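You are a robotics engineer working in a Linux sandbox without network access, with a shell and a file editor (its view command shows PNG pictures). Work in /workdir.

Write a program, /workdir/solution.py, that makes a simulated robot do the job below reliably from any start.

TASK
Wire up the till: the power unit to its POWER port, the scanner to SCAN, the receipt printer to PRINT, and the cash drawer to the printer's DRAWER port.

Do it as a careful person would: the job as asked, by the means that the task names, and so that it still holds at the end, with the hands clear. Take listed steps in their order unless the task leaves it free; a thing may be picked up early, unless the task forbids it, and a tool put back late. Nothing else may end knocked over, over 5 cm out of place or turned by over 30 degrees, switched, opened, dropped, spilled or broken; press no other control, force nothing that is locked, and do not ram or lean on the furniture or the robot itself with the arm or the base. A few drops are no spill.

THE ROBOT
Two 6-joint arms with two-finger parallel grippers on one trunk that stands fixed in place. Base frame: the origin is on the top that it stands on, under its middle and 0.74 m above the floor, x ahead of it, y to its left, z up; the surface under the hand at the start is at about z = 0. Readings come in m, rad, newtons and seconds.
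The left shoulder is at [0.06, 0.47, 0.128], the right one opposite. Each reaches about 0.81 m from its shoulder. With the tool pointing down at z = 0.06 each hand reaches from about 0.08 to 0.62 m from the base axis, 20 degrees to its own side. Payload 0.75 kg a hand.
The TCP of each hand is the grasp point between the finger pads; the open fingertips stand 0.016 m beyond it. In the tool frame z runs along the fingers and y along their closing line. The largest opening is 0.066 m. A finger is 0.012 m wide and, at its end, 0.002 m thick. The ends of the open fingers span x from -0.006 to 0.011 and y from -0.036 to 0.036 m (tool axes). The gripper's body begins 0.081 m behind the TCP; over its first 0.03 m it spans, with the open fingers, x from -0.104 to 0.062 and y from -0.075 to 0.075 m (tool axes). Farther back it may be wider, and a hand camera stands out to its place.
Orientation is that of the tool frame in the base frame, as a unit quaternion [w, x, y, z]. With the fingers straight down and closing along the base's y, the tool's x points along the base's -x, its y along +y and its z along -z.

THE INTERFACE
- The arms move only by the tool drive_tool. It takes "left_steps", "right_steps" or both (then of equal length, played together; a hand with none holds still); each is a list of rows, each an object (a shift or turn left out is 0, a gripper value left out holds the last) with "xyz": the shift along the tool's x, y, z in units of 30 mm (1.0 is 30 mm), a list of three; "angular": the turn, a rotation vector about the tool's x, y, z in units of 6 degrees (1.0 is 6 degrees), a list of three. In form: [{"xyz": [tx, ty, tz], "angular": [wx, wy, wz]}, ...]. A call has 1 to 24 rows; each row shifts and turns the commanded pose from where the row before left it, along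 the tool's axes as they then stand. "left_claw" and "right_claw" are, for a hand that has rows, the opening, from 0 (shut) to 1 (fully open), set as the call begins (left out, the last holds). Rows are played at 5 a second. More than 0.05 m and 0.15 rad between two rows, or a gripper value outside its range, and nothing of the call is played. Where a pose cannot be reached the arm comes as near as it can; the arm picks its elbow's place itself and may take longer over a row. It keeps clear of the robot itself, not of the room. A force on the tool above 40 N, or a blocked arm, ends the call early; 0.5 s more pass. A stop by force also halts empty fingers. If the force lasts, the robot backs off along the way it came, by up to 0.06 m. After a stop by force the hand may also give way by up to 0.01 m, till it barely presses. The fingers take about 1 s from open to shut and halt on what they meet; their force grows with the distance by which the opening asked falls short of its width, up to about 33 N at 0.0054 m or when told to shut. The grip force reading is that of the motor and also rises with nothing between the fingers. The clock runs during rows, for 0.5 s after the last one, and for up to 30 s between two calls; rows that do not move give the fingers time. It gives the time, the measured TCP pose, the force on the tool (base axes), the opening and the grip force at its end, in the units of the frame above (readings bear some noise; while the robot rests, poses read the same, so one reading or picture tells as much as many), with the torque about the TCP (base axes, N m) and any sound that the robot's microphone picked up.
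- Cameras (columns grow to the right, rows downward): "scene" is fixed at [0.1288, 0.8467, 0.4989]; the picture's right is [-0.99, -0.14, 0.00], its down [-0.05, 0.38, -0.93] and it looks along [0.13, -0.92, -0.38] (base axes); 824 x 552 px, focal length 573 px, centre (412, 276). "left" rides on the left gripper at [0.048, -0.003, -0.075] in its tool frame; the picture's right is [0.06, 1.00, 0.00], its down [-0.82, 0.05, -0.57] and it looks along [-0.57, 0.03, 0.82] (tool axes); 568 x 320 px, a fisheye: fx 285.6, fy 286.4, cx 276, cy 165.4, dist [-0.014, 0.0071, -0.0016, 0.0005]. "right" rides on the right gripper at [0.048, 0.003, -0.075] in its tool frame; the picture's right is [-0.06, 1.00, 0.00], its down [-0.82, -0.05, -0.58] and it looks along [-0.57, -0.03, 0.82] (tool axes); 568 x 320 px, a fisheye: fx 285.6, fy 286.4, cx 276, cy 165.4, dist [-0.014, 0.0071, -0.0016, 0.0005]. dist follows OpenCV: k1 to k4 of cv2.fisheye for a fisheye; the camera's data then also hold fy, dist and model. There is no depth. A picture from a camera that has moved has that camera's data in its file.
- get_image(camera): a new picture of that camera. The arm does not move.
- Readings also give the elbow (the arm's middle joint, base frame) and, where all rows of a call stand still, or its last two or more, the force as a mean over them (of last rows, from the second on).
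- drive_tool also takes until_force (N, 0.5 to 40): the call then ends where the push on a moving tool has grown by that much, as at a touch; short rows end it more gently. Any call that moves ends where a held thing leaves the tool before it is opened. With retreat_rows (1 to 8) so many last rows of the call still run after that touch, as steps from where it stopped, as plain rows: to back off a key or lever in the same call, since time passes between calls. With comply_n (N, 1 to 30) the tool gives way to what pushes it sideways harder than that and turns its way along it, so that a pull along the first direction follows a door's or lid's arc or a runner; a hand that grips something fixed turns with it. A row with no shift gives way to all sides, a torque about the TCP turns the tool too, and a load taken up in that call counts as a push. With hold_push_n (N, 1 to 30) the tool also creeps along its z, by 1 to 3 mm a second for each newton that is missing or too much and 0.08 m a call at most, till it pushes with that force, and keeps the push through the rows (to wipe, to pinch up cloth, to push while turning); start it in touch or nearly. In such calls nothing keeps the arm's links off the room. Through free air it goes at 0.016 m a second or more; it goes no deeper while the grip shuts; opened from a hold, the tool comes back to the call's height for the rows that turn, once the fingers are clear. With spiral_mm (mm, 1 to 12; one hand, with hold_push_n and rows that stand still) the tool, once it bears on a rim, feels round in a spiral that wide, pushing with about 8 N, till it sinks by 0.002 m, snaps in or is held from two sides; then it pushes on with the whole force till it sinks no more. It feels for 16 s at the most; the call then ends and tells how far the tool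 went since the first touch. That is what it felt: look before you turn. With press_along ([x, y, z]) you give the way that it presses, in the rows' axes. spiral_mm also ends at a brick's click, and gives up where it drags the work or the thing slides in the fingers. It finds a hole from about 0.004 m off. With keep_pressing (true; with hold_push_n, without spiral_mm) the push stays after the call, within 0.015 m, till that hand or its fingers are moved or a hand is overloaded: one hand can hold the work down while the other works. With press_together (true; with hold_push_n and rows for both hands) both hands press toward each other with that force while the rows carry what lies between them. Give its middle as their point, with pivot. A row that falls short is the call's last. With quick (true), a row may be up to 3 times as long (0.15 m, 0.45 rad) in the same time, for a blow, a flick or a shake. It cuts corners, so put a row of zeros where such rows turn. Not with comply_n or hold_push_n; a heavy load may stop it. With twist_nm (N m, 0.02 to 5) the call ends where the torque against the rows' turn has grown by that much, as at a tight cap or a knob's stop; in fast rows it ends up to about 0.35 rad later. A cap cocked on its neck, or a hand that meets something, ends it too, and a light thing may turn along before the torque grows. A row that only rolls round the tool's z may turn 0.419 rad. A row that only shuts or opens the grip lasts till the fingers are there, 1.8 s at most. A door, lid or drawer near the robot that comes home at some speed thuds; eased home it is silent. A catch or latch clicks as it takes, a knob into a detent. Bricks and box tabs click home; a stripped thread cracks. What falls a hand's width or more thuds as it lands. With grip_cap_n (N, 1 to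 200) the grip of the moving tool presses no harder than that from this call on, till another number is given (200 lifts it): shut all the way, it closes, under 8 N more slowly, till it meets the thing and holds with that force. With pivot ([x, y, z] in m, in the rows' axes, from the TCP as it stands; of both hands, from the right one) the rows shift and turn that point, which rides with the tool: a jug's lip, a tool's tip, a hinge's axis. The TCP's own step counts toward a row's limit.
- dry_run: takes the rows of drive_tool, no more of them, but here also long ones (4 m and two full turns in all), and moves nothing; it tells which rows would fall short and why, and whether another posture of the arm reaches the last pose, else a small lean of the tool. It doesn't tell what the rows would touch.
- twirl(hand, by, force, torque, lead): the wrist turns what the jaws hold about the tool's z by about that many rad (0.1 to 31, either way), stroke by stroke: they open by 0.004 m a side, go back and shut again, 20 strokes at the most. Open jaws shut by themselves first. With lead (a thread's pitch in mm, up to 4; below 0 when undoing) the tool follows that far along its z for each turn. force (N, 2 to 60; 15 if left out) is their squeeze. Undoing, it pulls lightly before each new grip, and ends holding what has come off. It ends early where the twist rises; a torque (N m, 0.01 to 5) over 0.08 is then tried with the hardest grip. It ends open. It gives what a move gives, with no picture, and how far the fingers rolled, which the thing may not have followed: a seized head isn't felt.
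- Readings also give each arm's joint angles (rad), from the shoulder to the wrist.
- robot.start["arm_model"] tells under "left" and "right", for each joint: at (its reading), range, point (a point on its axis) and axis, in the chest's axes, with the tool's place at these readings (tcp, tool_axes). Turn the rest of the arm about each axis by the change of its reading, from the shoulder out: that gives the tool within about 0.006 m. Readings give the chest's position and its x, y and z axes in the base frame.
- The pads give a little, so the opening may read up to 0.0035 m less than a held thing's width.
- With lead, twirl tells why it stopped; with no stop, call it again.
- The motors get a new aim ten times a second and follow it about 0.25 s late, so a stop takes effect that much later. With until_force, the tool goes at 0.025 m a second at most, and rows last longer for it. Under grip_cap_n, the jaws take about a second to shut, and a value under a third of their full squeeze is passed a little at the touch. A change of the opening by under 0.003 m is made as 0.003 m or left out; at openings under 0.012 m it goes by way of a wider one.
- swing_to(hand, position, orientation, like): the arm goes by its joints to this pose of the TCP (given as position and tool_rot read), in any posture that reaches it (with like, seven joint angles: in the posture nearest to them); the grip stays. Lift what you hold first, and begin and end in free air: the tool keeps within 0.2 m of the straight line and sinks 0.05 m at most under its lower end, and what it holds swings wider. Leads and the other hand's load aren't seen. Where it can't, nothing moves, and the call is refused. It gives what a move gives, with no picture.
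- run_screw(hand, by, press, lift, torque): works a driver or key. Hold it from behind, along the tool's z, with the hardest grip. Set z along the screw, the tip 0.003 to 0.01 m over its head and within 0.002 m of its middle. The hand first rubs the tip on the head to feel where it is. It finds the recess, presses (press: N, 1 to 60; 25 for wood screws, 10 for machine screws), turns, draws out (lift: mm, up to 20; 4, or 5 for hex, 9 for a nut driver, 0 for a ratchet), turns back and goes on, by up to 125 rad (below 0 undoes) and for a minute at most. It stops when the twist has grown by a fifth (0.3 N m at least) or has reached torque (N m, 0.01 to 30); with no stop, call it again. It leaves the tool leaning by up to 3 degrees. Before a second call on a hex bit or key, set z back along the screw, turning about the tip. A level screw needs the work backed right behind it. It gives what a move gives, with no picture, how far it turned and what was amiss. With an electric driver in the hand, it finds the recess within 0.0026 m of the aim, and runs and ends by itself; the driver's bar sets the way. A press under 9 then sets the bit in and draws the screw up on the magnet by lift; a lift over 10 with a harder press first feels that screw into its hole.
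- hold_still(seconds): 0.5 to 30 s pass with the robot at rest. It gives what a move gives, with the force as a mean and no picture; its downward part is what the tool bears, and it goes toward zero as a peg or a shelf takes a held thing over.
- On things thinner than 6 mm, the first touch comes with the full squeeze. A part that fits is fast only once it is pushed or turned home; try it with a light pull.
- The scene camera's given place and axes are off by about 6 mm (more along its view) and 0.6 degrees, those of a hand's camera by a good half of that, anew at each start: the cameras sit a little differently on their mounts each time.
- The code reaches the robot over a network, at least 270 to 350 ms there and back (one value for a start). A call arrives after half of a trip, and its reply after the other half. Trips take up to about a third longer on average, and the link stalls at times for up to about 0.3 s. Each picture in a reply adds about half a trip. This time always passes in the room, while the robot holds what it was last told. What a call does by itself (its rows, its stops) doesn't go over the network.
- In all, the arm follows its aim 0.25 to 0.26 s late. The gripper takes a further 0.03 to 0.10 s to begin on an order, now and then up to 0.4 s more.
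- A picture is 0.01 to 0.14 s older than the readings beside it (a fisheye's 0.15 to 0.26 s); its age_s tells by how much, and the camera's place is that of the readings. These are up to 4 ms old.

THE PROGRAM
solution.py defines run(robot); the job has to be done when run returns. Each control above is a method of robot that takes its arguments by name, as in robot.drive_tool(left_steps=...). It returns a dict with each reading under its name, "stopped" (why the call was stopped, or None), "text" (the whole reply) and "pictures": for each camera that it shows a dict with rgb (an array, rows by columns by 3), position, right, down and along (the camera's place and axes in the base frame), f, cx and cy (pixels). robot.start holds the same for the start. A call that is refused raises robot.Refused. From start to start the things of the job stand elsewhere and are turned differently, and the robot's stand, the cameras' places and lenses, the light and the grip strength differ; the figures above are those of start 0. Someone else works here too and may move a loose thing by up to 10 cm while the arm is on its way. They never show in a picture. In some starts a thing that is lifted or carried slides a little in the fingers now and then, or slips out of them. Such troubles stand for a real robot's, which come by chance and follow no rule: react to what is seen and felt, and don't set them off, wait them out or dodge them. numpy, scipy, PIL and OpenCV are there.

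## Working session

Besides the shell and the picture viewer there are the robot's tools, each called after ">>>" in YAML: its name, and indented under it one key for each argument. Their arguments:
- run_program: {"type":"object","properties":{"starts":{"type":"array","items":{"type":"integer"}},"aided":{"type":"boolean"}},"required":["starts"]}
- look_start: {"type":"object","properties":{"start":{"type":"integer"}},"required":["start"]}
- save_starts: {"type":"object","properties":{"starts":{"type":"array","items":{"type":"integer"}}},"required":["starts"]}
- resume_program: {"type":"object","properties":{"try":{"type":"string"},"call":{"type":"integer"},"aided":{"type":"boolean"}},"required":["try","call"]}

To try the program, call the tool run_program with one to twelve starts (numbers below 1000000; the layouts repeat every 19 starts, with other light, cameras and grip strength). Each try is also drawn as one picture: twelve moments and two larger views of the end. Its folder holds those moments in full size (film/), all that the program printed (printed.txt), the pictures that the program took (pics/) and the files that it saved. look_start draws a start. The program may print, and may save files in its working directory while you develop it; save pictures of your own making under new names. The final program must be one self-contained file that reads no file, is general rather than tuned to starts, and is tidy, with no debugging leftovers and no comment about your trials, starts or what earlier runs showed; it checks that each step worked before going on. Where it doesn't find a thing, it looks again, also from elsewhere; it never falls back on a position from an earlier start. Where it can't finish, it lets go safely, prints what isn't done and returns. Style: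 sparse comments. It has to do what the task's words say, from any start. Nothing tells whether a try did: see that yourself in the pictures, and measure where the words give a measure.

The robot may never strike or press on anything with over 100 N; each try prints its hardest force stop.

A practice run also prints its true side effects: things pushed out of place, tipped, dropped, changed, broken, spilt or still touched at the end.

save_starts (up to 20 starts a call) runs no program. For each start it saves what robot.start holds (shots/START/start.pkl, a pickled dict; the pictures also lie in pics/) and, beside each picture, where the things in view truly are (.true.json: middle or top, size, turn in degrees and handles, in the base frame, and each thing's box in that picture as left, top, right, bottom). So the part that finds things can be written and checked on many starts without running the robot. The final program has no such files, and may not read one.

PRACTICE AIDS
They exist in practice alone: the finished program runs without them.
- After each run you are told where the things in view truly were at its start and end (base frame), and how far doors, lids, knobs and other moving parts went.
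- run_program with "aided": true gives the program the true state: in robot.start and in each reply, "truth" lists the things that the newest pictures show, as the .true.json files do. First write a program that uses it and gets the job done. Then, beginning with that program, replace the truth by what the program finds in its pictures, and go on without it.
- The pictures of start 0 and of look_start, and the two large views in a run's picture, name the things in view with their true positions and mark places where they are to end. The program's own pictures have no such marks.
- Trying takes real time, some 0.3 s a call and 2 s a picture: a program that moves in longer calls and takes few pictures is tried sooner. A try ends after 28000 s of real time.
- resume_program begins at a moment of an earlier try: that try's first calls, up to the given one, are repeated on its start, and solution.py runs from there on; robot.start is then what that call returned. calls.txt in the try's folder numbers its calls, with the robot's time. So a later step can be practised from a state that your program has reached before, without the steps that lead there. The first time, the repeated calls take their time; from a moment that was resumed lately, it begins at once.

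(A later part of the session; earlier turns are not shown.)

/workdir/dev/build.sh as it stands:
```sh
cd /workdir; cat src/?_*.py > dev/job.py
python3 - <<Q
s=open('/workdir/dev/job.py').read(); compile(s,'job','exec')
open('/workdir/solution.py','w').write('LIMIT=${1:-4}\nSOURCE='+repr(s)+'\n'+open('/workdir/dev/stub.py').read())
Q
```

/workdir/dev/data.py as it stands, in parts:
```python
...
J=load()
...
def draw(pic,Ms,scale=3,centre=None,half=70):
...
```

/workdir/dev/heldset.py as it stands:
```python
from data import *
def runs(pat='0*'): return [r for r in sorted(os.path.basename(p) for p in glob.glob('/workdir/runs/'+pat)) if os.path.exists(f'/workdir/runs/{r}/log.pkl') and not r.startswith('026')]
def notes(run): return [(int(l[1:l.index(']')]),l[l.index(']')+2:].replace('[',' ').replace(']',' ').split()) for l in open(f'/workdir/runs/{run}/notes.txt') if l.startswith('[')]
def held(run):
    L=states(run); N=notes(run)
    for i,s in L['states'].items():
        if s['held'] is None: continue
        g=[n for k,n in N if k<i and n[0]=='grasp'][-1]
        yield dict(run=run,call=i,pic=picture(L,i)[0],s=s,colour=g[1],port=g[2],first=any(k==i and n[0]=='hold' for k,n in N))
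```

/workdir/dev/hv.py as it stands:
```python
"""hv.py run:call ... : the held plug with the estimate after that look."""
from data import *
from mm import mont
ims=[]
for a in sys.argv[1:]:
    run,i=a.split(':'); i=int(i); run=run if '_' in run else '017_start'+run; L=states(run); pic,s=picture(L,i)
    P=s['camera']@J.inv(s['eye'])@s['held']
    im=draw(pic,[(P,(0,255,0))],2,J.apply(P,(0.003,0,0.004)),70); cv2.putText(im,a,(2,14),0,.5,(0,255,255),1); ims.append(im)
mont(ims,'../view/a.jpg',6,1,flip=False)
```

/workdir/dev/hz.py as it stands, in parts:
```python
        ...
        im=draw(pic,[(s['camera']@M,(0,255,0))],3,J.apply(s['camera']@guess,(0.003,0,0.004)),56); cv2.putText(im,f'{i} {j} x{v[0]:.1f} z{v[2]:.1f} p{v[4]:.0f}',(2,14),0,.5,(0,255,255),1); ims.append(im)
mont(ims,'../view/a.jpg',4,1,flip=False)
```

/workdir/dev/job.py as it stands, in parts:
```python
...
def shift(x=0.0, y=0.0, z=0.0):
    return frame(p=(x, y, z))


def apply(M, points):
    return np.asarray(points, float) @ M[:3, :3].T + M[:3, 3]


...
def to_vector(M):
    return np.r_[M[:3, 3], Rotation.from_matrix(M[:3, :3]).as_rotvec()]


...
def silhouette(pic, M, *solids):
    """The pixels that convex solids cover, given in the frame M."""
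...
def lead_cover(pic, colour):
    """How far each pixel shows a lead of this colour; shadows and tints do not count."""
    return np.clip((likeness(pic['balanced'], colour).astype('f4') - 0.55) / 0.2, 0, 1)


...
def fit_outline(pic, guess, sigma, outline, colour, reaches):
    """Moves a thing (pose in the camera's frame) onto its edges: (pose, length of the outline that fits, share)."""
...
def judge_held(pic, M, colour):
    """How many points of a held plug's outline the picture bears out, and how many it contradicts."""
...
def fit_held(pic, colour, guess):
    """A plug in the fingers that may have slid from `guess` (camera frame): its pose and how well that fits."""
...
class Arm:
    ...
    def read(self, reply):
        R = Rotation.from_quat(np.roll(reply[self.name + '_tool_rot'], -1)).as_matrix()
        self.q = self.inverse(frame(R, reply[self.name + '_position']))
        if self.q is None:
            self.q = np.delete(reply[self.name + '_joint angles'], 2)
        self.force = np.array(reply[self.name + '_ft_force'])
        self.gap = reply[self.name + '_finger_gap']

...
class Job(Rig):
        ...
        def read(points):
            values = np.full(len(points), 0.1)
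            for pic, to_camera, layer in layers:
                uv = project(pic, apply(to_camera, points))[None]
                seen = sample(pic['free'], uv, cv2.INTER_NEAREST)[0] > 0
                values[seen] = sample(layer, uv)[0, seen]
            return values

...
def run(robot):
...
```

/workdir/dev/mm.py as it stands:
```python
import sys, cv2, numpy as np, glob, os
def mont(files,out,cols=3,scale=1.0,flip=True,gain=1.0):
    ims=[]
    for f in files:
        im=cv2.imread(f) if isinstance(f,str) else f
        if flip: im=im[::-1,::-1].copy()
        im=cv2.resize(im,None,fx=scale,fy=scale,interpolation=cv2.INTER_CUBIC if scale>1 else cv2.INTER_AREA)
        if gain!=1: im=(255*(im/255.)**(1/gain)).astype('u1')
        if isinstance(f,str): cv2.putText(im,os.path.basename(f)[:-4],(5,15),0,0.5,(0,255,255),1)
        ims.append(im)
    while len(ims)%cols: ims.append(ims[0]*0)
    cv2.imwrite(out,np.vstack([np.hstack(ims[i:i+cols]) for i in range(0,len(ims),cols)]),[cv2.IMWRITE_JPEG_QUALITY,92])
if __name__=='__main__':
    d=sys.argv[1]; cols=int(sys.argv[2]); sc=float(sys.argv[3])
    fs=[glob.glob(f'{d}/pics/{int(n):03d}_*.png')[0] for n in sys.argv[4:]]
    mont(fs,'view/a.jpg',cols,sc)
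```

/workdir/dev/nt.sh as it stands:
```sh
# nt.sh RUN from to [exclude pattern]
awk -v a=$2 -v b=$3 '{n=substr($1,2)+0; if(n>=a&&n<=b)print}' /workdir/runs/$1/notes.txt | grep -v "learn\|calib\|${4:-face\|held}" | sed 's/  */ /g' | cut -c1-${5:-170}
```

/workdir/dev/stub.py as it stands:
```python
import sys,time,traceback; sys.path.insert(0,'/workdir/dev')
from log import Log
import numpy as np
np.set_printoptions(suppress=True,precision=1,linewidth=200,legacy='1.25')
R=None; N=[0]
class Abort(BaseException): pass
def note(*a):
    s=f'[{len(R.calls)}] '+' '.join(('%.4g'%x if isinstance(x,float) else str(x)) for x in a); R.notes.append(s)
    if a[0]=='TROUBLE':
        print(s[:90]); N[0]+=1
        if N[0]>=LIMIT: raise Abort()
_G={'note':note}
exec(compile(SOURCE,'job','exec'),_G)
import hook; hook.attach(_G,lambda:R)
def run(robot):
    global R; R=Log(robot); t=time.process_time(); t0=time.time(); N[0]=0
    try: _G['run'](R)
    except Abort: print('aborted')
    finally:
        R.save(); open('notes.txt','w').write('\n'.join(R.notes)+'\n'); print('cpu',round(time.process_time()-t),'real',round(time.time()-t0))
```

View /workdir/view/a.jpg

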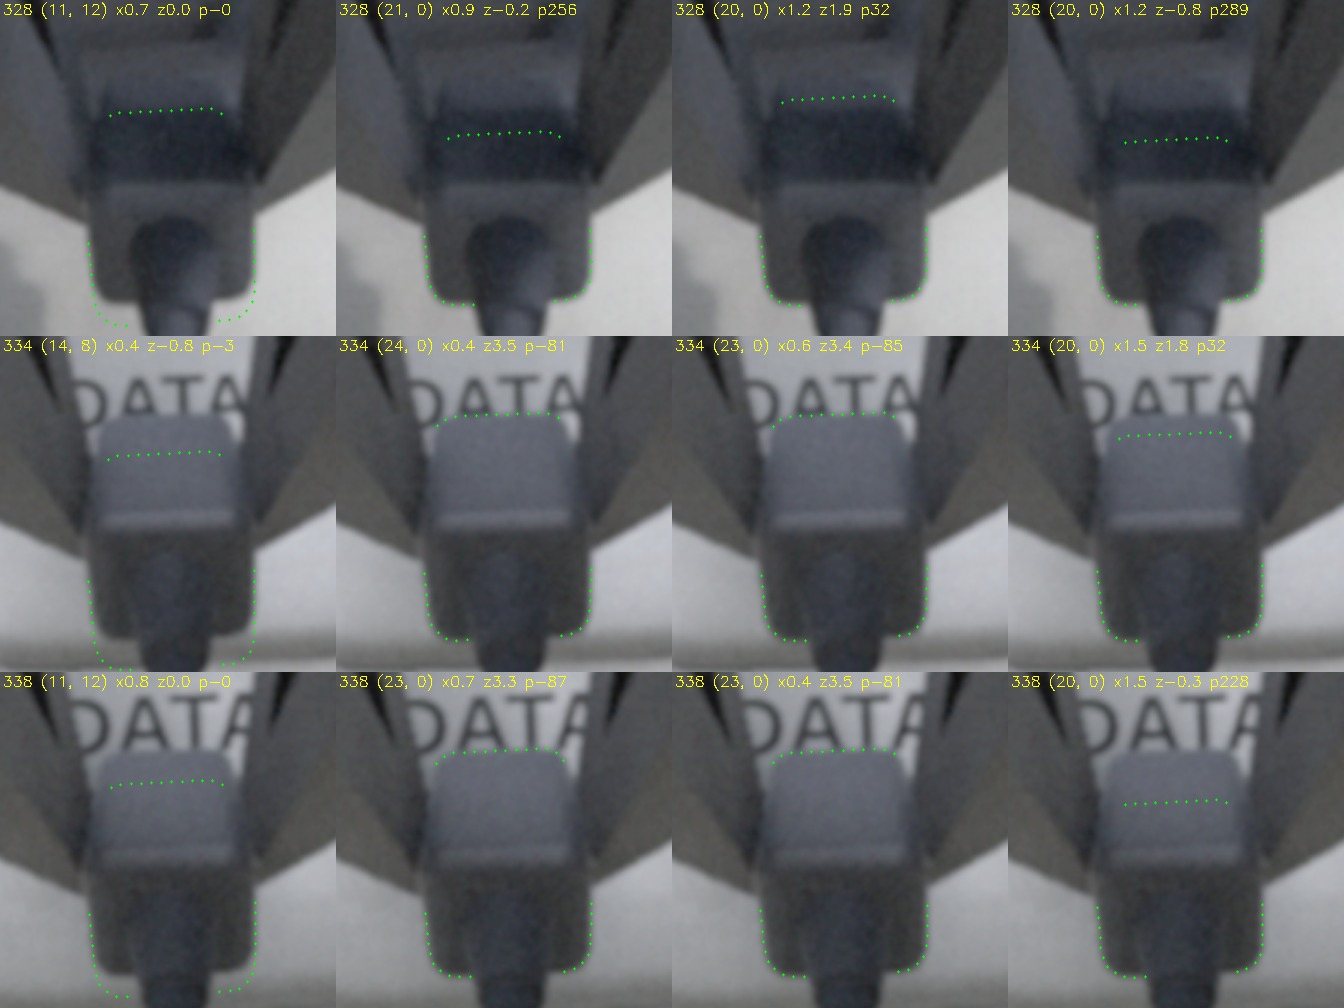

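```bash
cd /workdir/dev; cat > ps.py <<'EOF'
from heldset import *
import sys
P=[]
for r in runs(sys.argv[1]):
    cur=None; g=None
    for k,n in notes(r):
        if n[0]=='grasp': g=n[1:3]
        if n[0] in('press','stop'):
            if n[0]=='press' and float(n[1])==0: cur=dict(run=r,call=k,g=g,f=[],d=[],F=[],snap=False); P.append(cur)
            cur['f'].append(float(n[1])); cur['d'].append(float(n[2])); cur['snap']|=n[-1]=='True'; cur['F'].append(-float(n[5]) if n[0]=='press' else np.nan)
S=[p for p in P if p['snap']]
print(len(P),len(S))
S4=[p for p in S if len(p['d'])>4]
S4.sort(key=lambda p:p['d'][4]-p['d'][1])
for p in S4[:14]: print(p['run'],p['call'],p['g'],p['d'],p['F'])
print('no snap')
for p in P:
    if not p['snap']: print(p['run'],p['call'],p['g'],p['d'],p['F'])
import collections; print(collections.Counter(len(p['d']) for p in S))
EOF
python3 ps.py '02[4789]*'
```

```text
358 330
027_start72 233 ['black', 'PRINT'] [3.4, 4.9, 5.7, 7.5, 7.7, 8.0, 12.0] [3.2, 7.9, 14.9, 20.7, 23.1, 20.9, 18.4]
027_start66 311 ['black', 'PRINT'] [3.7, 6.2, 6.5, 8.8, 9.1, 13.0] [2.7, 6.9, 13.9, 19.9, 21.6, 18.1]
027_start70 201 ['black', 'PRINT'] [3.5, 5.4, 6.1, 8.1, 8.3, 12.3] [3.9, 7.4, 14.9, 18.7, 21.7, 16.5]
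027_start79 67 ['red', 'OUT'] [2.5, 3.3, 3.9, 4.5, 6.7, 11.5] [4.9, 5.8, 7.9, 11.5, 19.8, 17.8]
027_start69 61 ['red', 'OUT'] [1.6, 3.1, 3.9, 4.4, 6.6, 10.5] [5.4, 8.8, 11.8, 15.7, 22.1, 17.8]
028_start81 54 ['red', 'OUT'] [3.8, 5.5, 6.6, 7.1, 9.2, 13.1] [6.8, 9.4, 13.8, 19.1, 22.2, 22.1]
029_start86 61 ['red', 'OUT'] [3.1, 3.9, 4.9, 5.6, 7.8, 11.9] [7.3, 8.8, 13.7, 16.9, 20.6, 23.5]
028_start75 157 ['blue', 'SCAN'] [2.3, 3.0, 4.8, 5.0, 7.0, 11.6] [4.1, 12.3, 13.9, 21.4, 22.7, 21.3]
027_start70 163 ['blue', 'SCAN'] [3.2, 4.3, 5.5, 7.3, 8.3, 12.0] [4.0, 10.0, 13.7, 20.0, 24.7, 21.2]
028_start98 89 ['red', 'OUT'] [3.8, 4.2, 4.0, 5.4, 8.5, 12.3] [6.2, 5.3, 6.5, 11.3, 8.6, 16.3]
029_start117 215 ['blue', 'SCAN'] [3.1, 5.1, 6.6, 7.3, 9.6, 11.8] [1.9, 6.0, 12.9, 18.9, 21.9, 22.4]
029_start87 55 ['red', 'OUT'] [2.6, 4.1, 4.2, 5.3, 8.6, 12.2] [4.8, 7.0, 10.9, 13.3, 16.0, 16.1]
024_start55 57 ['red', 'OUT'] [3.3, 4.4, 5.2, 5.8, 9.0, 12.3] [2.8, 6.4, 9.8, 11.6, 13.4, 18.1]
024_start61 92 ['red', 'POWER'] [2.7, 4.5, 5.7, 7.0, 9.1, 11.9] [3.0, 8.9, 14.4, 20.0, 23.9, 24.7]
no snap
024_start55 274 ['yellow', 'DRAWER'] [3.5, 5.2, 7.1, 8.8, 10.8, 11.8, 13.0, 13.2] [3.3, 7.1, 12.1, 14.3, 21.1, 24.9, 26.7, nan]
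024_start56 226 ['black', 'PRINT'] [4.0, 4.5, 4.4, 4.4] [2.5, 8.4, 17.0, 22.1]
024_start62 334 ['yellow', 'DRAWER'] [10.1, 10.1, 10.4, 11.0, 12.2, 12.9] [6.7, 13.6, 16.9, 17.2, 27.1, nan]
024_start63 275 ['black', 'PRINT'] [3.0, 3.0, 3.0] [6.8, 8.5, 11.8]
024_start63 286 ['black', 'PRINT'] [2.7, 2.8, 2.9] [7.7, 9.4, 10.1]
024_start63 297 ['black', 'PRINT'] [3.3, 3.4, 3.7, 3.7] [5.7, 13.6, 11.6, 14.4]
024_start64 151 ['blue', 'SCANNER'] [3.0, 2.9, 2.9] [6.0, 15.7, 21.2]
027_start67 321 ['black', 'PRINT'] [3.7, 3.8, 3.9, 3.9] [2.7, 10.8, 16.2, 21.9]
027_start69 381 ['yellow', 'LOCK'] [8.6, 8.6, 8.7, 9.4, 9.7, 9.9, 10.5, 11.4, 12.4, 12.6] [4.2, 10.0, 14.1, 21.9, 23.0, 22.8, 22.7, 23.4, 22.2, nan]
027_start79 147 ['blue', 'SCANNER'] [3.2, 3.1, 3.1] [3.7, 11.3, 15.6]
027_start79 251 ['black', 'PRINT'] [3.7, 3.4, 3.2] [1.9, 9.4, 14.9]
027_start79 312 ['black', 'PRINTER'] [4.0, 4.2, 4.1, 4.1] [1.4, 8.4, 14.4, 18.5]
027_start79 327 ['black', 'PRINTER'] [3.0, 3.0, 3.0] [3.0, 9.4, 15.0]
027_start79 341 ['black', 'PRINTER'] [3.9, 3.7, 3.5, 3.4] [2.5, 9.0, 14.6, 20.8]
028_start75 226 ['black', 'PRINT'] [5.2, 5.4, 5.3, 5.3] [3.7, 9.9, 16.6, 20.2]
028_start77 264 ['black', 'PRINT'] [2.7, 4.8, 4.9, 4.9, 5.6, 6.3, 7.1, 8.5, 9.9, 10.0] [4.3, 10.9, 17.5, 24.7, 23.4, 22.8, 21.8, 22.4, 21.2, nan]
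028_start80 249 ['black', 'PRINT'] [2.4, 4.6, 4.7, 4.7, 5.5, 6.0, 7.3, 8.2, 9.5, 9.6] [6.0, 5.5, 16.4, 20.4, 16.7, 16.3, 15.8, 15.3, 14.9, nan]
028_start98 200 ['blue', 'SCANNER'] [3.7, 7.9, 9.4, 9.4, 9.9] [4.3, 5.6, 21.4, 30.9, nan]
029_start117 344 ['black', 'PRINTER'] [3.3, 5.8, 5.7, 5.7, 5.6, 5.7, 6.0, 6.8, 7.0, 8.0] [0.7, 7.9, 13.7, 19.1, 27.0, 27.3, 24.7, 25.4, 25.5, nan]
029_start86 289 ['black', 'PRINT'] [4.0, 4.0, 3.9, 3.9] [3.9, 9.8, 16.6, 23.0]
029_start86 302 ['black', 'PRINT'] [3.4, 3.6, 3.6, 3.9] [2.8, 8.7, 15.4, 21.0]
029_start86 314 ['black', 'PRINT'] [3.5, 3.5, 3.5, 3.5] [5.0, 9.6, 15.9, 20.1]
029_start87 369 ['yellow', 'DRAWER'] [3.6, 3.6, 3.5, 3.6] [3.3, 12.6, 16.8, 23.1]
029_start87 381 ['yellow', 'DRAWER'] [3.5, 3.6, 3.6, 3.7] [4.1, 11.3, 16.5, 23.0]
029_start87 393 ['yellow', 'DRAWER'] [3.6, 3.5, 3.7, 3.7] [4.4, 10.7, 18.9, 23.4]
029_start90 247 ['black', 'PRINTER'] [4.1, 4.0, 4.0, 4.0] [2.1, 10.6, 16.4, 22.4]
029_start90 259 ['black', 'PRINTER'] [4.5, 4.4, 4.4, 4.4] [2.7, 10.1, 16.8, 20.8]
029_start90 271 ['black', 'PRINTER'] [3.7, 3.7, 3.7, 3.7] [1.8, 10.3, 15.8, 21.6]
Counter({5: 238, 4: 53, 6: 34, 7: 5})
```

```bash
cd /workdir/dev; for a in "029_start86 268 330" "029_start87 352 410" "029_start90 228 286"; do echo == $a; sh nt.sh $a 'descent\|options\|home\|port\|press [126]' 150 | awk '$2!="tip" || $3 ~ /\[-0|\[-1\.|\[0/' ; done
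```

```text
== 029_start86 268 330
[270] hover [ 0.2 -0.3 0.3 2.1 11.3 5.5] 1
[274] gap 0.0158
[276] held 0.0158 [-0.6 0.1 0.5 1.1 -4.8 0. ] 33
[276] hold 33 0 0.0158 0.0007864
[281] held 0.0158 [-0.1 -0.1 0. 0.5 -0.4 0.2] 32
[281] face [-0. -0.2 0.3 1.2 -2.8 -0.5] 24
[283] held 0.0158 [ 0.1 0. -0.1 -0.2 -1. 0.5] 33
[283] face [-0.3 -0.3 0.4 0.6 -2.6 -0.6] 26
[285] held 0.0158 [ 0.2 0. -0.1 -0. 0.6 0.3] 24
[285] face [-0.4 -0.7 0.5 -0.9 -2.8 -0.5] 25
[286] tip [-1.9 -0.3 -1.3 -3.2 0.1 -4.5]
[287] tip [-1.1 -1.5 -2.7 -5. 8.2 -5. ]
[288] tip [-0.2 0.2 0.7 -2.5 6.3 -6.2]
[289] press 0 [4. 0.3 2.4] [-3.9 -6.6 0.4] False
[295] held 0.0158 [-0.1 0.1 0. -0.5 0.4 0.1] 33
[295] face [-0.1 0. 0.3 1.2 -2.9 -0.4] 25
[297] held 0.0158 [-0.1 0. 0.1 0.5 -0.5 0.1] 33
[297] face [-0.4 -0.4 0.5 0.3 -2.9 -0.5] 26
[299] held 0.0158 [ 0.3 0. -0.2 0. -3. 0.2] 22
[299] face [-0.2 -0.6 0.4 1.4 -3.3 -0.4] 24
[302] press 0 [3.4 1.3 2.3] [-2.8 -6.5 -1.3] False
[308] held 0.0158 [-0.2 -0. 0.2 0.3 -1.3 0.3] 32
[308] face [-0.4 -0.3 0.2 1.2 -2.5 -0.2] 25
[310] held 0.0158 [ 0. 0. -0. -0.3 1.1 0.1] 25
[310] face [-0.4 -0.3 0.5 0.1 -3. -0.4] 24
[312] held 0.0158 [ 0.1 -0. -0.1 0.5 -3.1 0.1] 22
[312] face [-0.4 -0.4 0.4 -0.4 -3.2 -0.5] 25
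[313] tip [-1.3 -0.3 1.7 0.6 -1.5 1.2]
[314] press 0 [3.5 1. 1.9] [-5. -6.9 0. ] False
[320] held 0.0158 [ 0.2 0. -0.3 0.7 19.7 0. ] 32
[320] face [-0.3 -0.1 0.4 0.9 -2.6 -0.6] 27
[322] held 0.0158 [-0.1 -0. 0. 0.9 10.5 -0. ] 33
[322] face [-0.3 -0.4 0.3 0.3 -3. -0.3] 25
[324] held 0.0158 [ 0.2 -0. -0. -0.1 -1.2 0.1] 19
[324] face [-0.3 -0.8 0.3 -0.1 -2.8 -0.7] 27
[327] press 0 [ 4.2 1.2 -0.6] [-3.2 -6.8 0.5] False
== 029_start87 352 410
[352] hover [ 0.6 -1.1 3.5 -18.7 -110.4 -6.7] 0.7742
[356] gap 0.0159
[358] held 0.0159 [-0.7 0.4 -0.1 0.4 -1.5 -0.1] 20
[358] hold 20 0 0.0159 0.0008029
[363] held 0.0159 [ 0. -0.1 -0.1 0.8 -2.8 -0.2] 21
[363] face [-0. 0.2 -0.1 5.7 -1.1 -1.6] 18
[365] held 0.0159 [ 0.1 -0.1 -0. 1.1 -3.5 -0.3] 23
[365] face [-0.2 -0.2 0. 4.3 -1. -2. ] 18
[367] held 0.0159 [ 0.1 -0. -0.1 0.9 -2.4 -0.1] 21
[367] face [-0.3 -0.3 0.2 2.4 -0.4 -2.2] 15
[368] tip [-1.2 0. 0.8 2.5 -2. -3.4]
[369] press 0 [ 3.6 -0.4 0.2] [-3.3 -4.1 0. ] False
[375] held 0.0159 [ 0.1 -0.1 -0.1 0.8 -3.3 -0.2] 22
[375] face [-0.3 -0. 0. 4.5 -1. -2. ] 16
[377] held 0.0159 [ 0. 0. 0. 1. -2.5 -0.2] 20
[377] face [-0.5 -0.1 0.2 3.3 -1. -1.8] 15
[379] held 0.0159 [ 0.1 -0. -0. 1. -2.9 -0.2] 20
[379] face [-0.5 0. 0.2 5.1 -0.9 -2.2] 14
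[380] tip [-1.8 -0.1 0.2 5.1 -0.5 2.5]
[381] press 0 [ 3.5 -0.5 0. ] [-4.1 -3.4 -0.6] False
[387] held 0.0159 [-0.1 -0. 0. 1.2 -3.6 -0.4] 21
[387] face [-0.3 -0.2 -0.1 3.9 -0.9 -2.1] 15
[389] held 0.0159 [-0. 0. 0. 0.8 -3.7 -0.3] 21
[389] face [-0.3 -0.2 0.1 3.2 -0.7 -2.5] 15
[391] held 0.0159 [ 0. -0. 0.1 0.9 -4.4 -0.4] 21
[391] face [-0.5 -0. 0.2 4.6 -1.2 -2.2] 14
[392] tip [-0.8 0. 1. -0.6 -2. 1. ]
[393] press 0 [ 3.6 -0.1 1.2] [-4.4 -3.9 0.2] False
[399] held 0.0159 [-0.1 0. 0. 0.6 -4.9 -0.4] 21
[399] face [-0.1 -0.1 0. 4.5 -1.6 -1.9] 13
[401] held 0.0159 [-0.1 0. 0.2 1.1 -5.2 -0.5] 21
[401] face [-0.4 -0. 0.2 4.9 -0.7 -2.2] 19
[403] held 0.0159 [ 0. -0.1 0. 0.5 -5.9 -0.4] 21
[403] face [-0.5 -0.2 0.2 4.4 -1.3 -2.4] 14
[404] tip [-0.9 0.1 -1.3 -1.7 -4.9 0.2]
[405] press 0 [ 3.1 0.3 -2.3] [-3.2 -3.9 -0.6] False
== 029_start90 228 286
[228] hover [ 0.2 -0.8 3.3 -163.6 125.8 -36. ] 0.6667
[232] gap 0.016
[234] held 0.016 [ -2.5 -0. -1.7 0.2 -52.6 0.6] 23
[234] hold 23 0.004524 0.016 0.003007
[239] held 0.016 [ 0.6 0. -0.4 0. -2.7 0.1] 21
[239] face [ 0.1 0.7 -0.1 5.3 -1.3 -0.6] 22
[241] held 0.016 [ 0.5 0. -0.3 -0.4 -1.7 0. ] 21
[241] face [-0.1 0.3 -0.3 4.4 -1.1 -1. ] 23
[243] held 0.016 [ 0.4 -0. -0.3 0.6 -1.8 0.1] 23
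[243] face [ 0.2 0.6 -0.4 4.3 -1.7 -0.9] 17
[244] tip [-1.1 -0.1 1. -1.7 -0.5 2.2]
[245] tip [-0.6 0.5 -1. 0.9 2. 0.8]
[246] tip [-1.5 -0.3 -0.9 -1.1 1.4 0.2]
[247] press 0 [4.1 0.1 0.5] [-2.1 -4.1 0.7] False
[253] held 0.016 [ 0. -0.1 -0. 0.1 -0.4 0.1] 23
[253] face [ 0.4 0.5 -0.1 5.4 -1.3 -0.3] 24
[255] held 0.016 [ 0.1 -0. -0. -0.1 -0.4 0.1] 23
[255] face [-0.1 0.5 -0.3 4.6 -1.1 -1.1] 22
[257] held 0.016 [ 0.3 -0. -0.2 0.2 -0.9 0.1] 23
[257] face [ 0.1 0.4 -0.4 4.1 -1.6 -1. ] 20
[258] tip [-0.9 0.3 -0.5 5. -0.5 0.3]
[259] press 0 [ 4.5 -0.1 -0.7] [-2.7 -3.7 0.2] False
[265] held 0.016 [ -0.7 -0. 1. 0.4 -16.9 0.3] 34
[265] face [ 0.1 0.8 -0.3 6.1 -0.8 -1. ] 24
[267] held 0.016 [-0.1 0. 0.1 -0.5 -1.5 0.3] 26
[267] face [-0.1 0.6 -0.4 5.6 -1. -1. ] 24
[269] held 0.016 [ 0.2 -0. -0. 0.5 -6.8 0.2] 34
[269] face [ 0.2 0.6 -0.2 3.7 -1.7 -0.3] 20
[270] tip [-0.6 -0. 2.1 6.5 -9. 0.5]
[271] press 0 [ 3.7 -0.5 1.8] [-1.8 -5. 1.3] False
[277] held 0.016 [-0.2 0. 0. 0.2 2.4 0.2] 26
[277] face [ 0.1 0.6 -0.3 5.8 -1.4 -1.1] 26
[279] held 0.016 [-0.1 0. 0. -0. 1.6 0.3] 26
[279] face [-0. 0.6 -0.1 5.1 -0.8 -0.5] 20
[281] held 0.016 [ 0. 0. -0. -0.7 0.7 0.3] 25
[281] face [-0. 0.4 -0.3 4.3 -1. -0.9] 18
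[282] tip [-0.9 1.6 -2.9 -4.5 5.3 -1.7]
[283] tip [-1. -0.3 -2.8 -3.9 5.2 -3.6]
[284] tip [-0.7 -0.9 -1.5 -3.9 5.3 -3.6]
[285] press 0 [ 3.4 -0.5 -1.2] [-2.3 -5.6 0.9] False
```

```bash
cd /workdir/dev; cat > hf4.py <<'EOF'
from heldset import *
import itertools,multiprocessing as mp,sys
from mm import mont
cv2.setNumThreads(1)
def cands(pic,colour,guess):
    M=J.fit_outline(pic,guess,(0.001,0.001,0.001,0.01,0.02,0.004),J.plug_outline,colour,(6,4,2,2))[0]
    return M,J.judge_held(pic,M,colour)
def fit(pic,colour,guess,least,pp):
    M,(g,b)=cands(pic,colour,guess); fits=[(g-b+3,M,g-b)]
    for S in J.SLIDES if b>3 or g<least else ():
        M=J.fit_outline(pic,guess@S,(0.003,0.001,0.002,0.03,0.08,0.01),J.plug_outline,colour,(10,6,3,2,2))[0]
        s,v=np.subtract(*J.judge_held(pic,M,colour)),J.to_vector(J.inv(guess)@M)
        fits.append((s-1000*J.norm(v[:3])-pp*abs(v[4]),M,s))
    return max(fits,key=lambda f:f[0])[1:]
def work(run):
    out=[]; cur=None; last=-9; N=notes(run)
    for h in held(run):
        pic,s=h.pop('pic'),h.pop('s'); old=J.inv(s['eye'])@s['held']
        if h['first'] or cur is None or any(n[0]=='gap' and last<k<h['call'] for k,n in N): cur=[old,old]
        last=h['call']; prev=list(cur)
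        R=[fit(pic,h['colour'],cur[0],15,10),fit(pic,h['colour'],cur[1],28,20)]
        cur=[M if sp>=10 else c for (M,sp),c in zip(R,cur)]
        tip=(.025,0,0); d=J.apply(J.inv(cur[0])@cur[1],tip)-tip
        h.update(d=d*1000,s=[r[1] for r in R])
        jump=J.norm(J.apply(J.inv(prev[1])@cur[1],tip)-tip)+J.norm(J.apply(J.inv(prev[0])@cur[0],tip)-tip)
        if J.norm(d)>.001 and jump>.001:
            P=s['camera']@cur[1]; im=draw(pic,[(s['camera']@cur[0],(0,0,255)),(P,(0,255,0))],2,J.apply(P,(0,0,0.003)),52)
            cv2.putText(im,f"{run[1:3]}_{run[9:]}:{h['call']}{'F'*h['first']} {h['s'][0]},{h['s'][1]} z{d[2]*1000:.1f}",(2,12),0,.42,(0,255,255),1); h['im']=im
        out.append(h)
    return out
if __name__=='__main__':
    with mp.Pool(2) as p: R=sum(p.map(work,runs('02[4789]*'),1),[])
    pickle.dump(R,open('/tmp/hf4.pkl','wb'))
    sel=[h for h in R if 'im' in h]; print(len(R),len(sel)); mont([h['im'] for h in sel],'../view/a.jpg',7,1,flip=False)
EOF
sh build.sh 14; time python3 hf4.py
```

```text
1436 21
real	0m52.391s
user	1m38.087s
sys	0m2.138s
```

View /workdir/view/a.jpg

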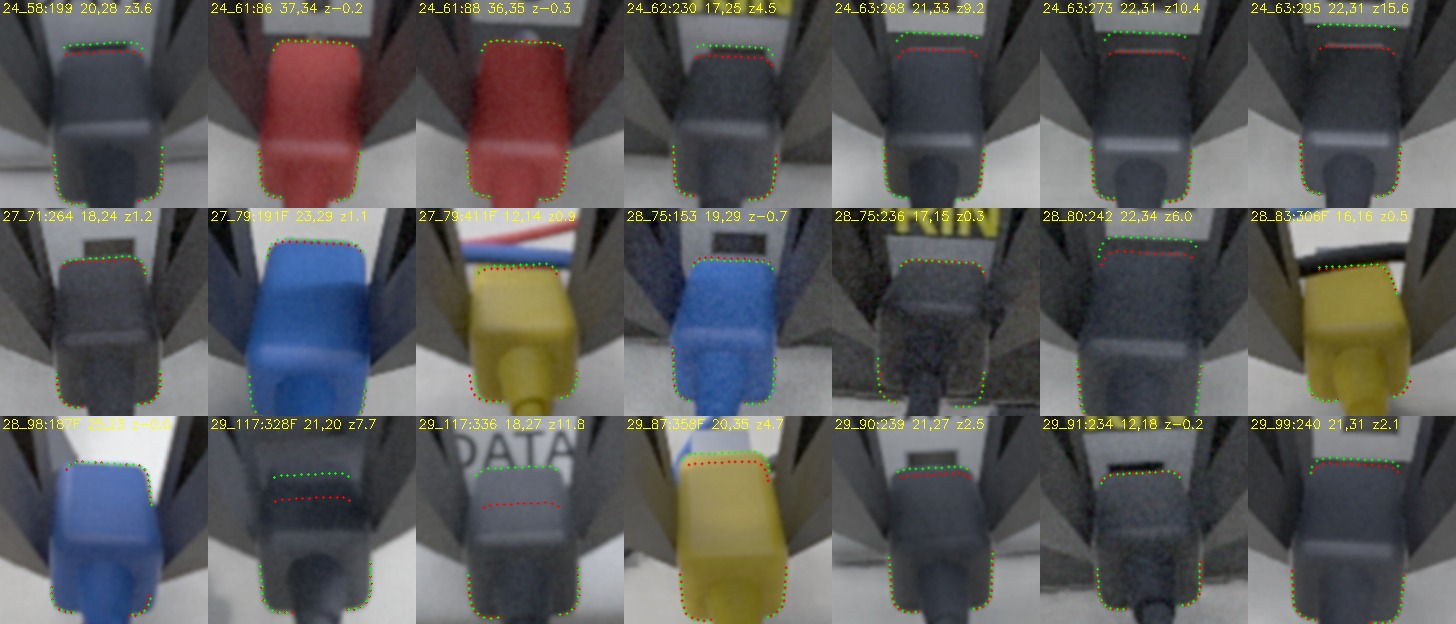

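```bash
cd /workdir/dev; python3 - <<'EOF'
s=open('hf4.py').read()
s=s.replace("""        R=[fit(pic,h['colour'],cur[0],15,10),fit(pic,h['colour'],cur[1],28,20)]
""","""        R=[fit(pic,h['colour'],cur[0],15,10)]
        if h['colour']=='black' and not h['first']:
            P=s['row']@J.shift(y=J.PORTS[h['port']][0]/1000)
            pic['free']&=1-J.silhouette(pic,P,*[[(0,y,z+dz) for y in(-w,w) for dz in(-.0015,.0015)] for z,w in((.003,.009),(-.01,.016))])
        R.append(fit(pic,h['colour'],cur[1],28,20))
""")
open('hf4.py','w').write(s)
EOF
time python3 hf4.py
```

```text
1436 21
real	0m51.315s
user	1m37.717s
sys	0m1.862s
```

View /workdir/view/a.jpg

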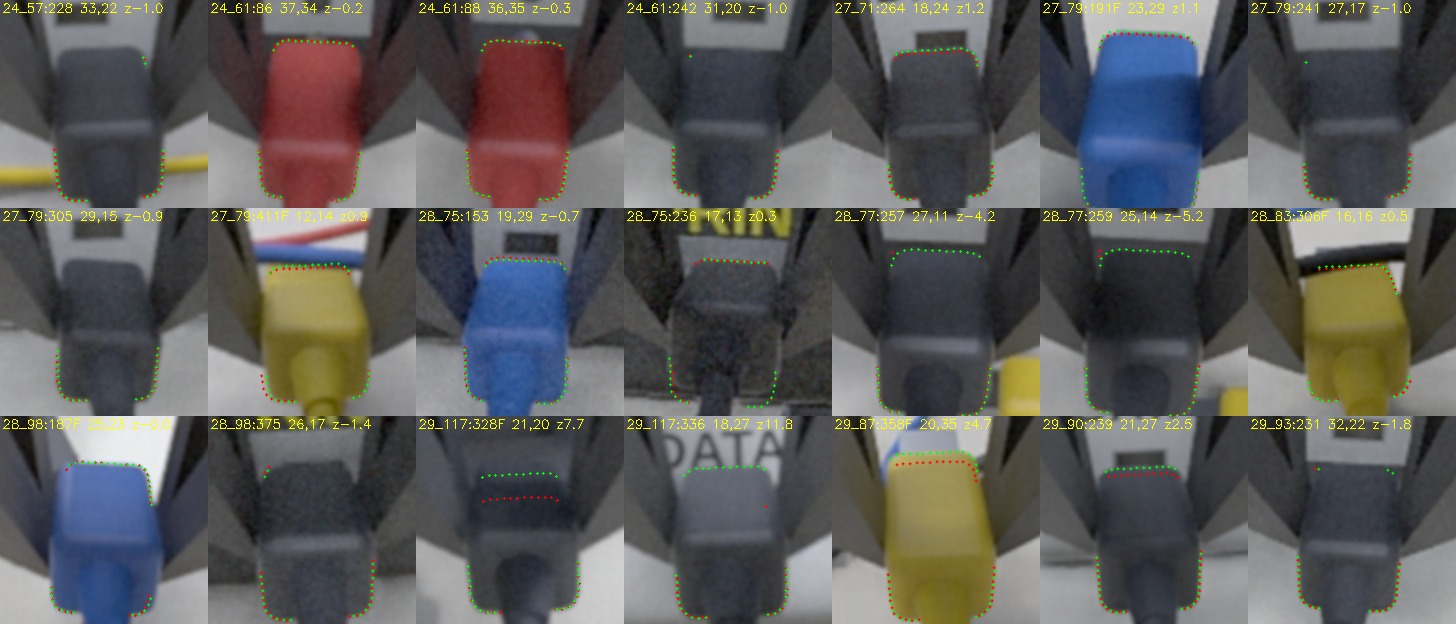

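```bash
cd /workdir/dev; python3 - <<'EOF'
from heldset import *
import collections
C=collections.Counter(); L=[]
for r in runs('02[4789]*'):
    N=notes(r)
    for i,(k,n) in enumerate(N):
        if n[0]=='grasp': g=n
        if n[0]=='hold':
            rej=N[i+1][1][0]=='TROUBLE' and N[i+1][0]==k
            C[(n[3],rej)]+=1
            if float(n[3])>=0.0161 and not rej: L.append(f'{r}:{k}'); print(r,k,g[1:3],n)
print(sorted(C.items())); open('/tmp/l.txt','w').write(' '.join(L))
EOF
python3 hv.py $(cat /tmp/l.txt)
```

```text
024_start54 80 ['red', 'POWER'] ['hold', '29', '0', '0.0163']
024_start58 48 ['red', 'OUT'] ['hold', '32', '0', '0.0161']
024_start58 228 ['black', 'PRINT'] ['hold', '33', '0', '0.0161']
024_start61 199 ['black', 'PRINTER'] ['hold', '27', '0.0008503', '0.0161']
024_start63 263 ['black', 'PRINT'] ['hold', '34', '0', '0.0161']
024_start64 140 ['blue', 'SCANNER'] ['hold', '33', '0', '0.0167']
027_start66 137 ['blue', 'SCANNER'] ['hold', '29', '0.004066', '0.0162']
027_start69 335 ['yellow', 'LOCK'] ['hold', '26', '0.006918', '0.0162']
027_start70 46 ['red', 'OUT'] ['hold', '42', '0', '0.0161']
027_start79 133 ['blue', 'SCANNER'] ['hold', '34', '0', '0.0163']
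027_start79 299 ['black', 'PRINTER'] ['hold', '19', '0.002478', '0.0163']
028_start74 301 ['yellow', 'LOCK'] ['hold', '34', '0', '0.0161']
028_start75 113 ['blue', 'SCANNER'] ['hold', '39', '0', '0.0161']
028_start75 146 ['blue', 'SCAN'] ['hold', '31', '0', '0.0161']
028_start76 44 ['red', 'OUT'] ['hold', '31', '0', '0.0162']
029_start117 54 ['red', 'OUT'] ['hold', '32', '0', '0.0162', '0.003733']
029_start117 134 ['blue', 'SCANNER'] ['hold', '27', '0', '0.0162', '0.004426']
029_start88 308 ['yellow', 'LOCK'] ['hold', '34', '0', '0.0162', '0.001615']
029_start92 100 ['red', 'POWER'] ['hold', '30', '0', '0.0161', '0.001284']
029_start99 199 ['black', 'PRINTER'] ['hold', '34', '0.0007109', '0.0161', '0.001025']
[(('0.0156', False), 7), (('0.0156', True), 1), (('0.0157', False), 22), (('0.0157', True), 1), (('0.0158', False), 141), (('0.0158', True), 10), (('0.0159', False), 108), (('0.0159', True), 5), (('0.016', False), 39), (('0.016', True), 1), (('0.0161', False), 10), (('0.0161', True), 1), (('0.0162', False), 6), (('0.0163', False), 3), (('0.0163', True), 1), (('0.0164', True), 5), (('0.0165', True), 2), (('0.0166', True), 1), (('0.0167', False), 1), (('0.0167', True), 1), (('0.0168', True), 1)]
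```

View /workdir/view/a.jpg

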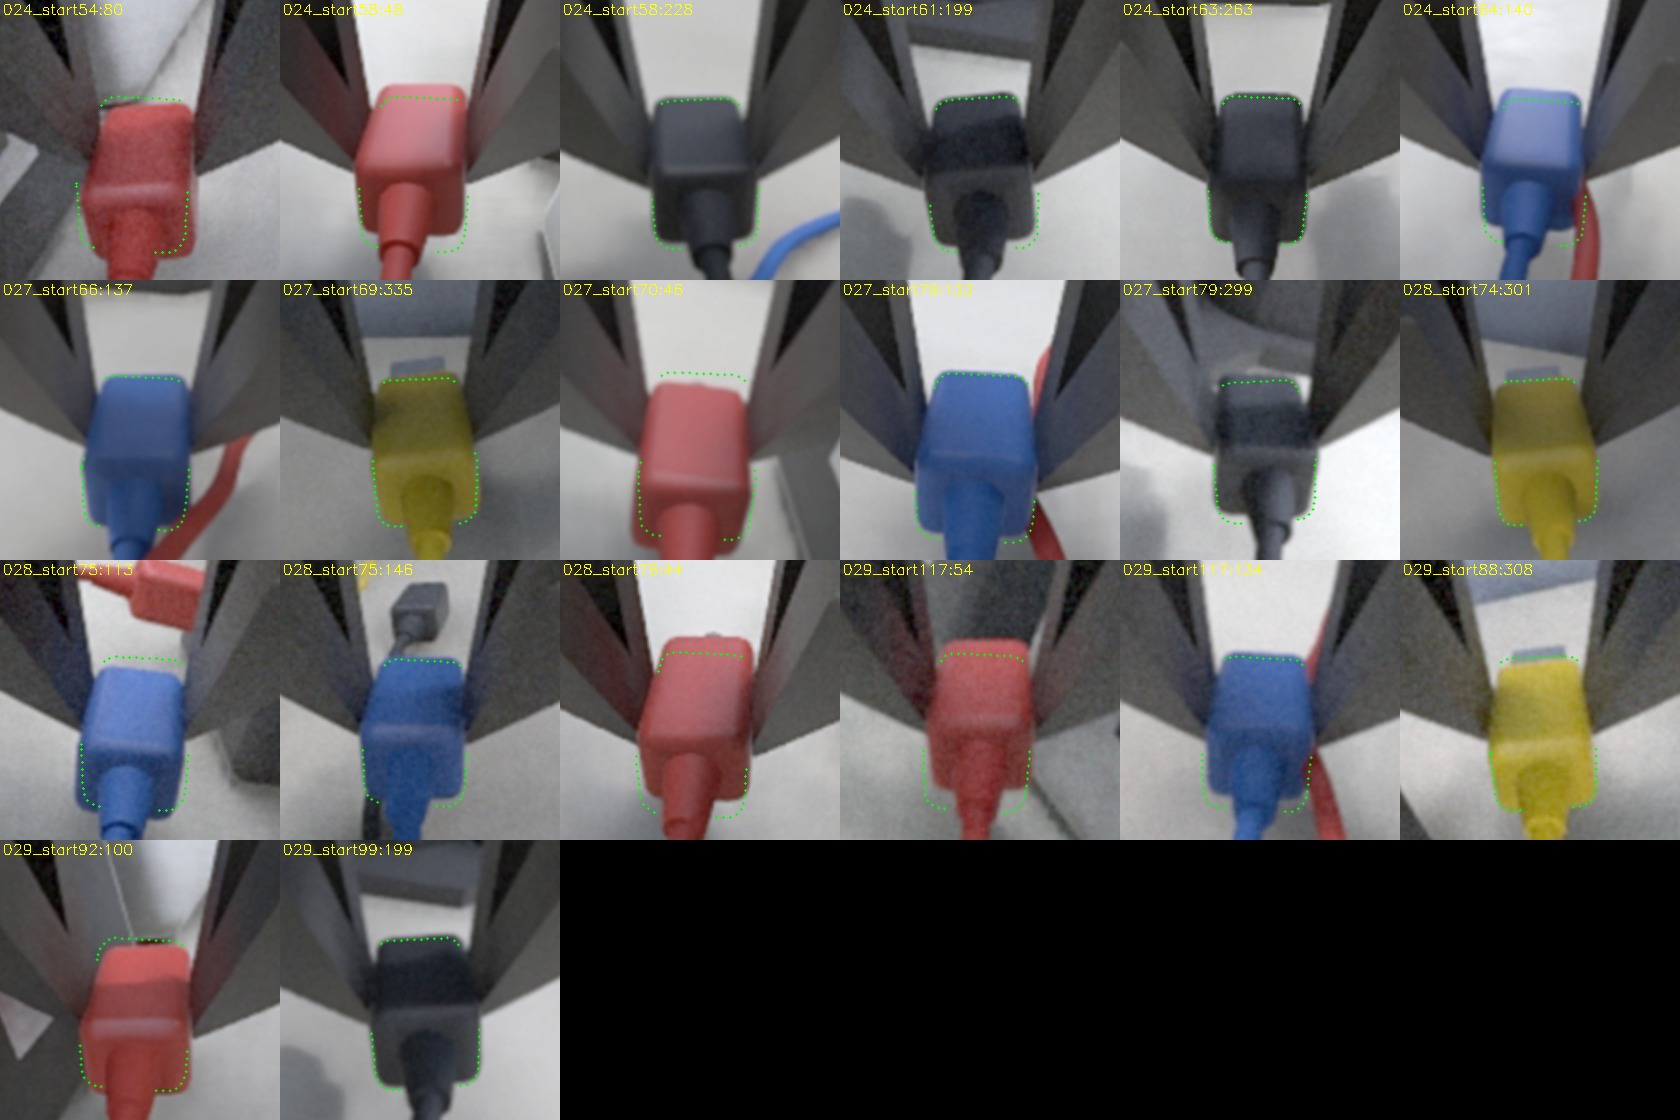

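```bash
cd /workdir/dev; python3 - <<'EOF'
from heldset import *
R=[]
for r in runs('02[4789]*'):
    for h in held(r):
        if not h['first'] or h['s']['gap']<0.012: continue
        pic,s=h['pic'],h['s']; M,sp=J.fit_held(pic,h['colour'],J.inv(s['eye'])@s['held'])
        cov=np.max([J.lead_cover(pic,c) for c in J.TIP if c!=h['colour']],0)
        v=[]
        for box in (0.8*J.BOX,J.BOX*(0.8,1.5,0.8)):
            m=J.silhouette(pic,pic['camera']@M,box)&pic['free']; v.append(cov[m>0].sum()/(m.sum()+1))
        R.append((v[1],v[0],s['gap'],r,h['call'],h['colour']))
R.sort(reverse=True)
for x in R[:45]: print('%.3f %.3f %.4f'%x[:3],*x[3:])
print([ (round(x[0],3),x[3][4:],x[4]) for x in R if x[2]>=0.0161])
EOF
```

```text
0.499 0.460 0.0158 027_start72 339 yellow
0.447 0.418 0.0159 029_start91 292 yellow
0.423 0.416 0.0159 027_start72 293 yellow
0.332 0.272 0.0158 028_start82 356 yellow
0.254 0.224 0.0158 028_start82 323 yellow
0.223 0.189 0.0158 027_start66 207 black
0.201 0.181 0.0158 028_start82 339 yellow
0.191 0.137 0.0158 028_start82 372 yellow
0.149 0.128 0.0156 024_start63 392 yellow
0.141 0.093 0.0164 029_start85 271 black
0.125 0.088 0.0160 029_start90 346 yellow
0.091 0.000 0.0159 029_start87 452 blue
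0.084 0.000 0.0157 024_start56 79 red
0.079 0.058 0.0164 028_start98 155 blue
0.070 0.000 0.0158 029_start99 116 blue
0.069 0.000 0.0159 028_start75 77 red
0.067 0.000 0.0158 028_start80 79 red
0.063 0.000 0.0159 028_start78 79 red
0.062 0.000 0.0157 024_start56 146 blue
0.060 0.000 0.0158 027_start66 100 red
0.058 0.000 0.0158 024_start61 117 blue
0.057 0.000 0.0158 024_start61 81 red
0.056 0.000 0.0159 029_start85 94 red
0.056 0.000 0.0167 024_start64 140 blue
0.055 0.009 0.0162 027_start69 335 yellow
0.052 0.000 0.0158 028_start80 117 blue
0.052 0.000 0.0158 029_start99 79 red
0.051 0.000 0.0162 029_start117 134 blue
0.051 0.000 0.0164 029_start92 79 red
0.051 0.000 0.0159 024_start59 78 red
0.047 0.020 0.0158 027_start71 330 yellow
0.044 0.000 0.0163 024_start54 80 red
0.044 0.000 0.0159 027_start70 119 blue
0.041 0.000 0.0159 029_start84 112 blue
0.041 0.000 0.0158 027_start65 114 blue
0.040 0.002 0.0158 029_start89 154 blue
0.040 0.000 0.0159 028_start76 252 yellow
0.040 0.000 0.0157 024_start57 257 yellow
0.038 0.000 0.0158 027_start66 298 black
0.038 0.000 0.0156 024_start64 177 blue
0.037 0.000 0.0160 029_start90 111 blue
0.036 0.000 0.0159 029_start85 151 blue
0.035 0.042 0.0160 028_start80 200 black
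0.033 0.005 0.0162 027_start66 137 blue
0.033 0.000 0.0158 024_start58 262 yellow
[(np.float64(0.141), 'start85', 271), (np.float64(0.079), 'start98', 155), (np.float64(0.056), 'start64', 140), (np.float64(0.055), 'start69', 335), (np.float64(0.051), 'start117', 134), (np.float64(0.051), 'start92', 79), (np.float64(0.044), 'start54', 80), (np.float64(0.033), 'start66', 137), (np.float64(0.033), 'start92', 100), (np.float64(0.023), 'start85', 133), (np.float64(0.018), 'start79', 133), (np.float64(0.007), 'start74', 301), (np.float64(0.006), 'start70', 46), (np.float64(0.006), 'start77', 227), (np.float64(0.005), 'start75', 113), (np.float64(0.002), 'start79', 299), (np.float64(0.002), 'start89', 46), (np.float64(0.002), 'start75', 146), (np.float64(0.001), 'start117', 54), (np.float64(0.001), 'start61', 199), (np.float64(0.001), 'start98', 54), (np.float64(0.001), 'start76', 44), (np.float64(0.001), 'start99', 199), (np.float64(0.0), 'start117', 300), (np.float64(0.0), 'start58', 48), (np.float64(0.0), 'start69', 278), (np.float64(0.0), 'start98', 456), (np.float64(0.0), 'start88', 291), (np.float64(0.0), 'start88', 308), (np.float64(0.0), 'start71', 233), (np.float64(0.0), 'start63', 263), (np.float64(0.0), 'start58', 228)]
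```

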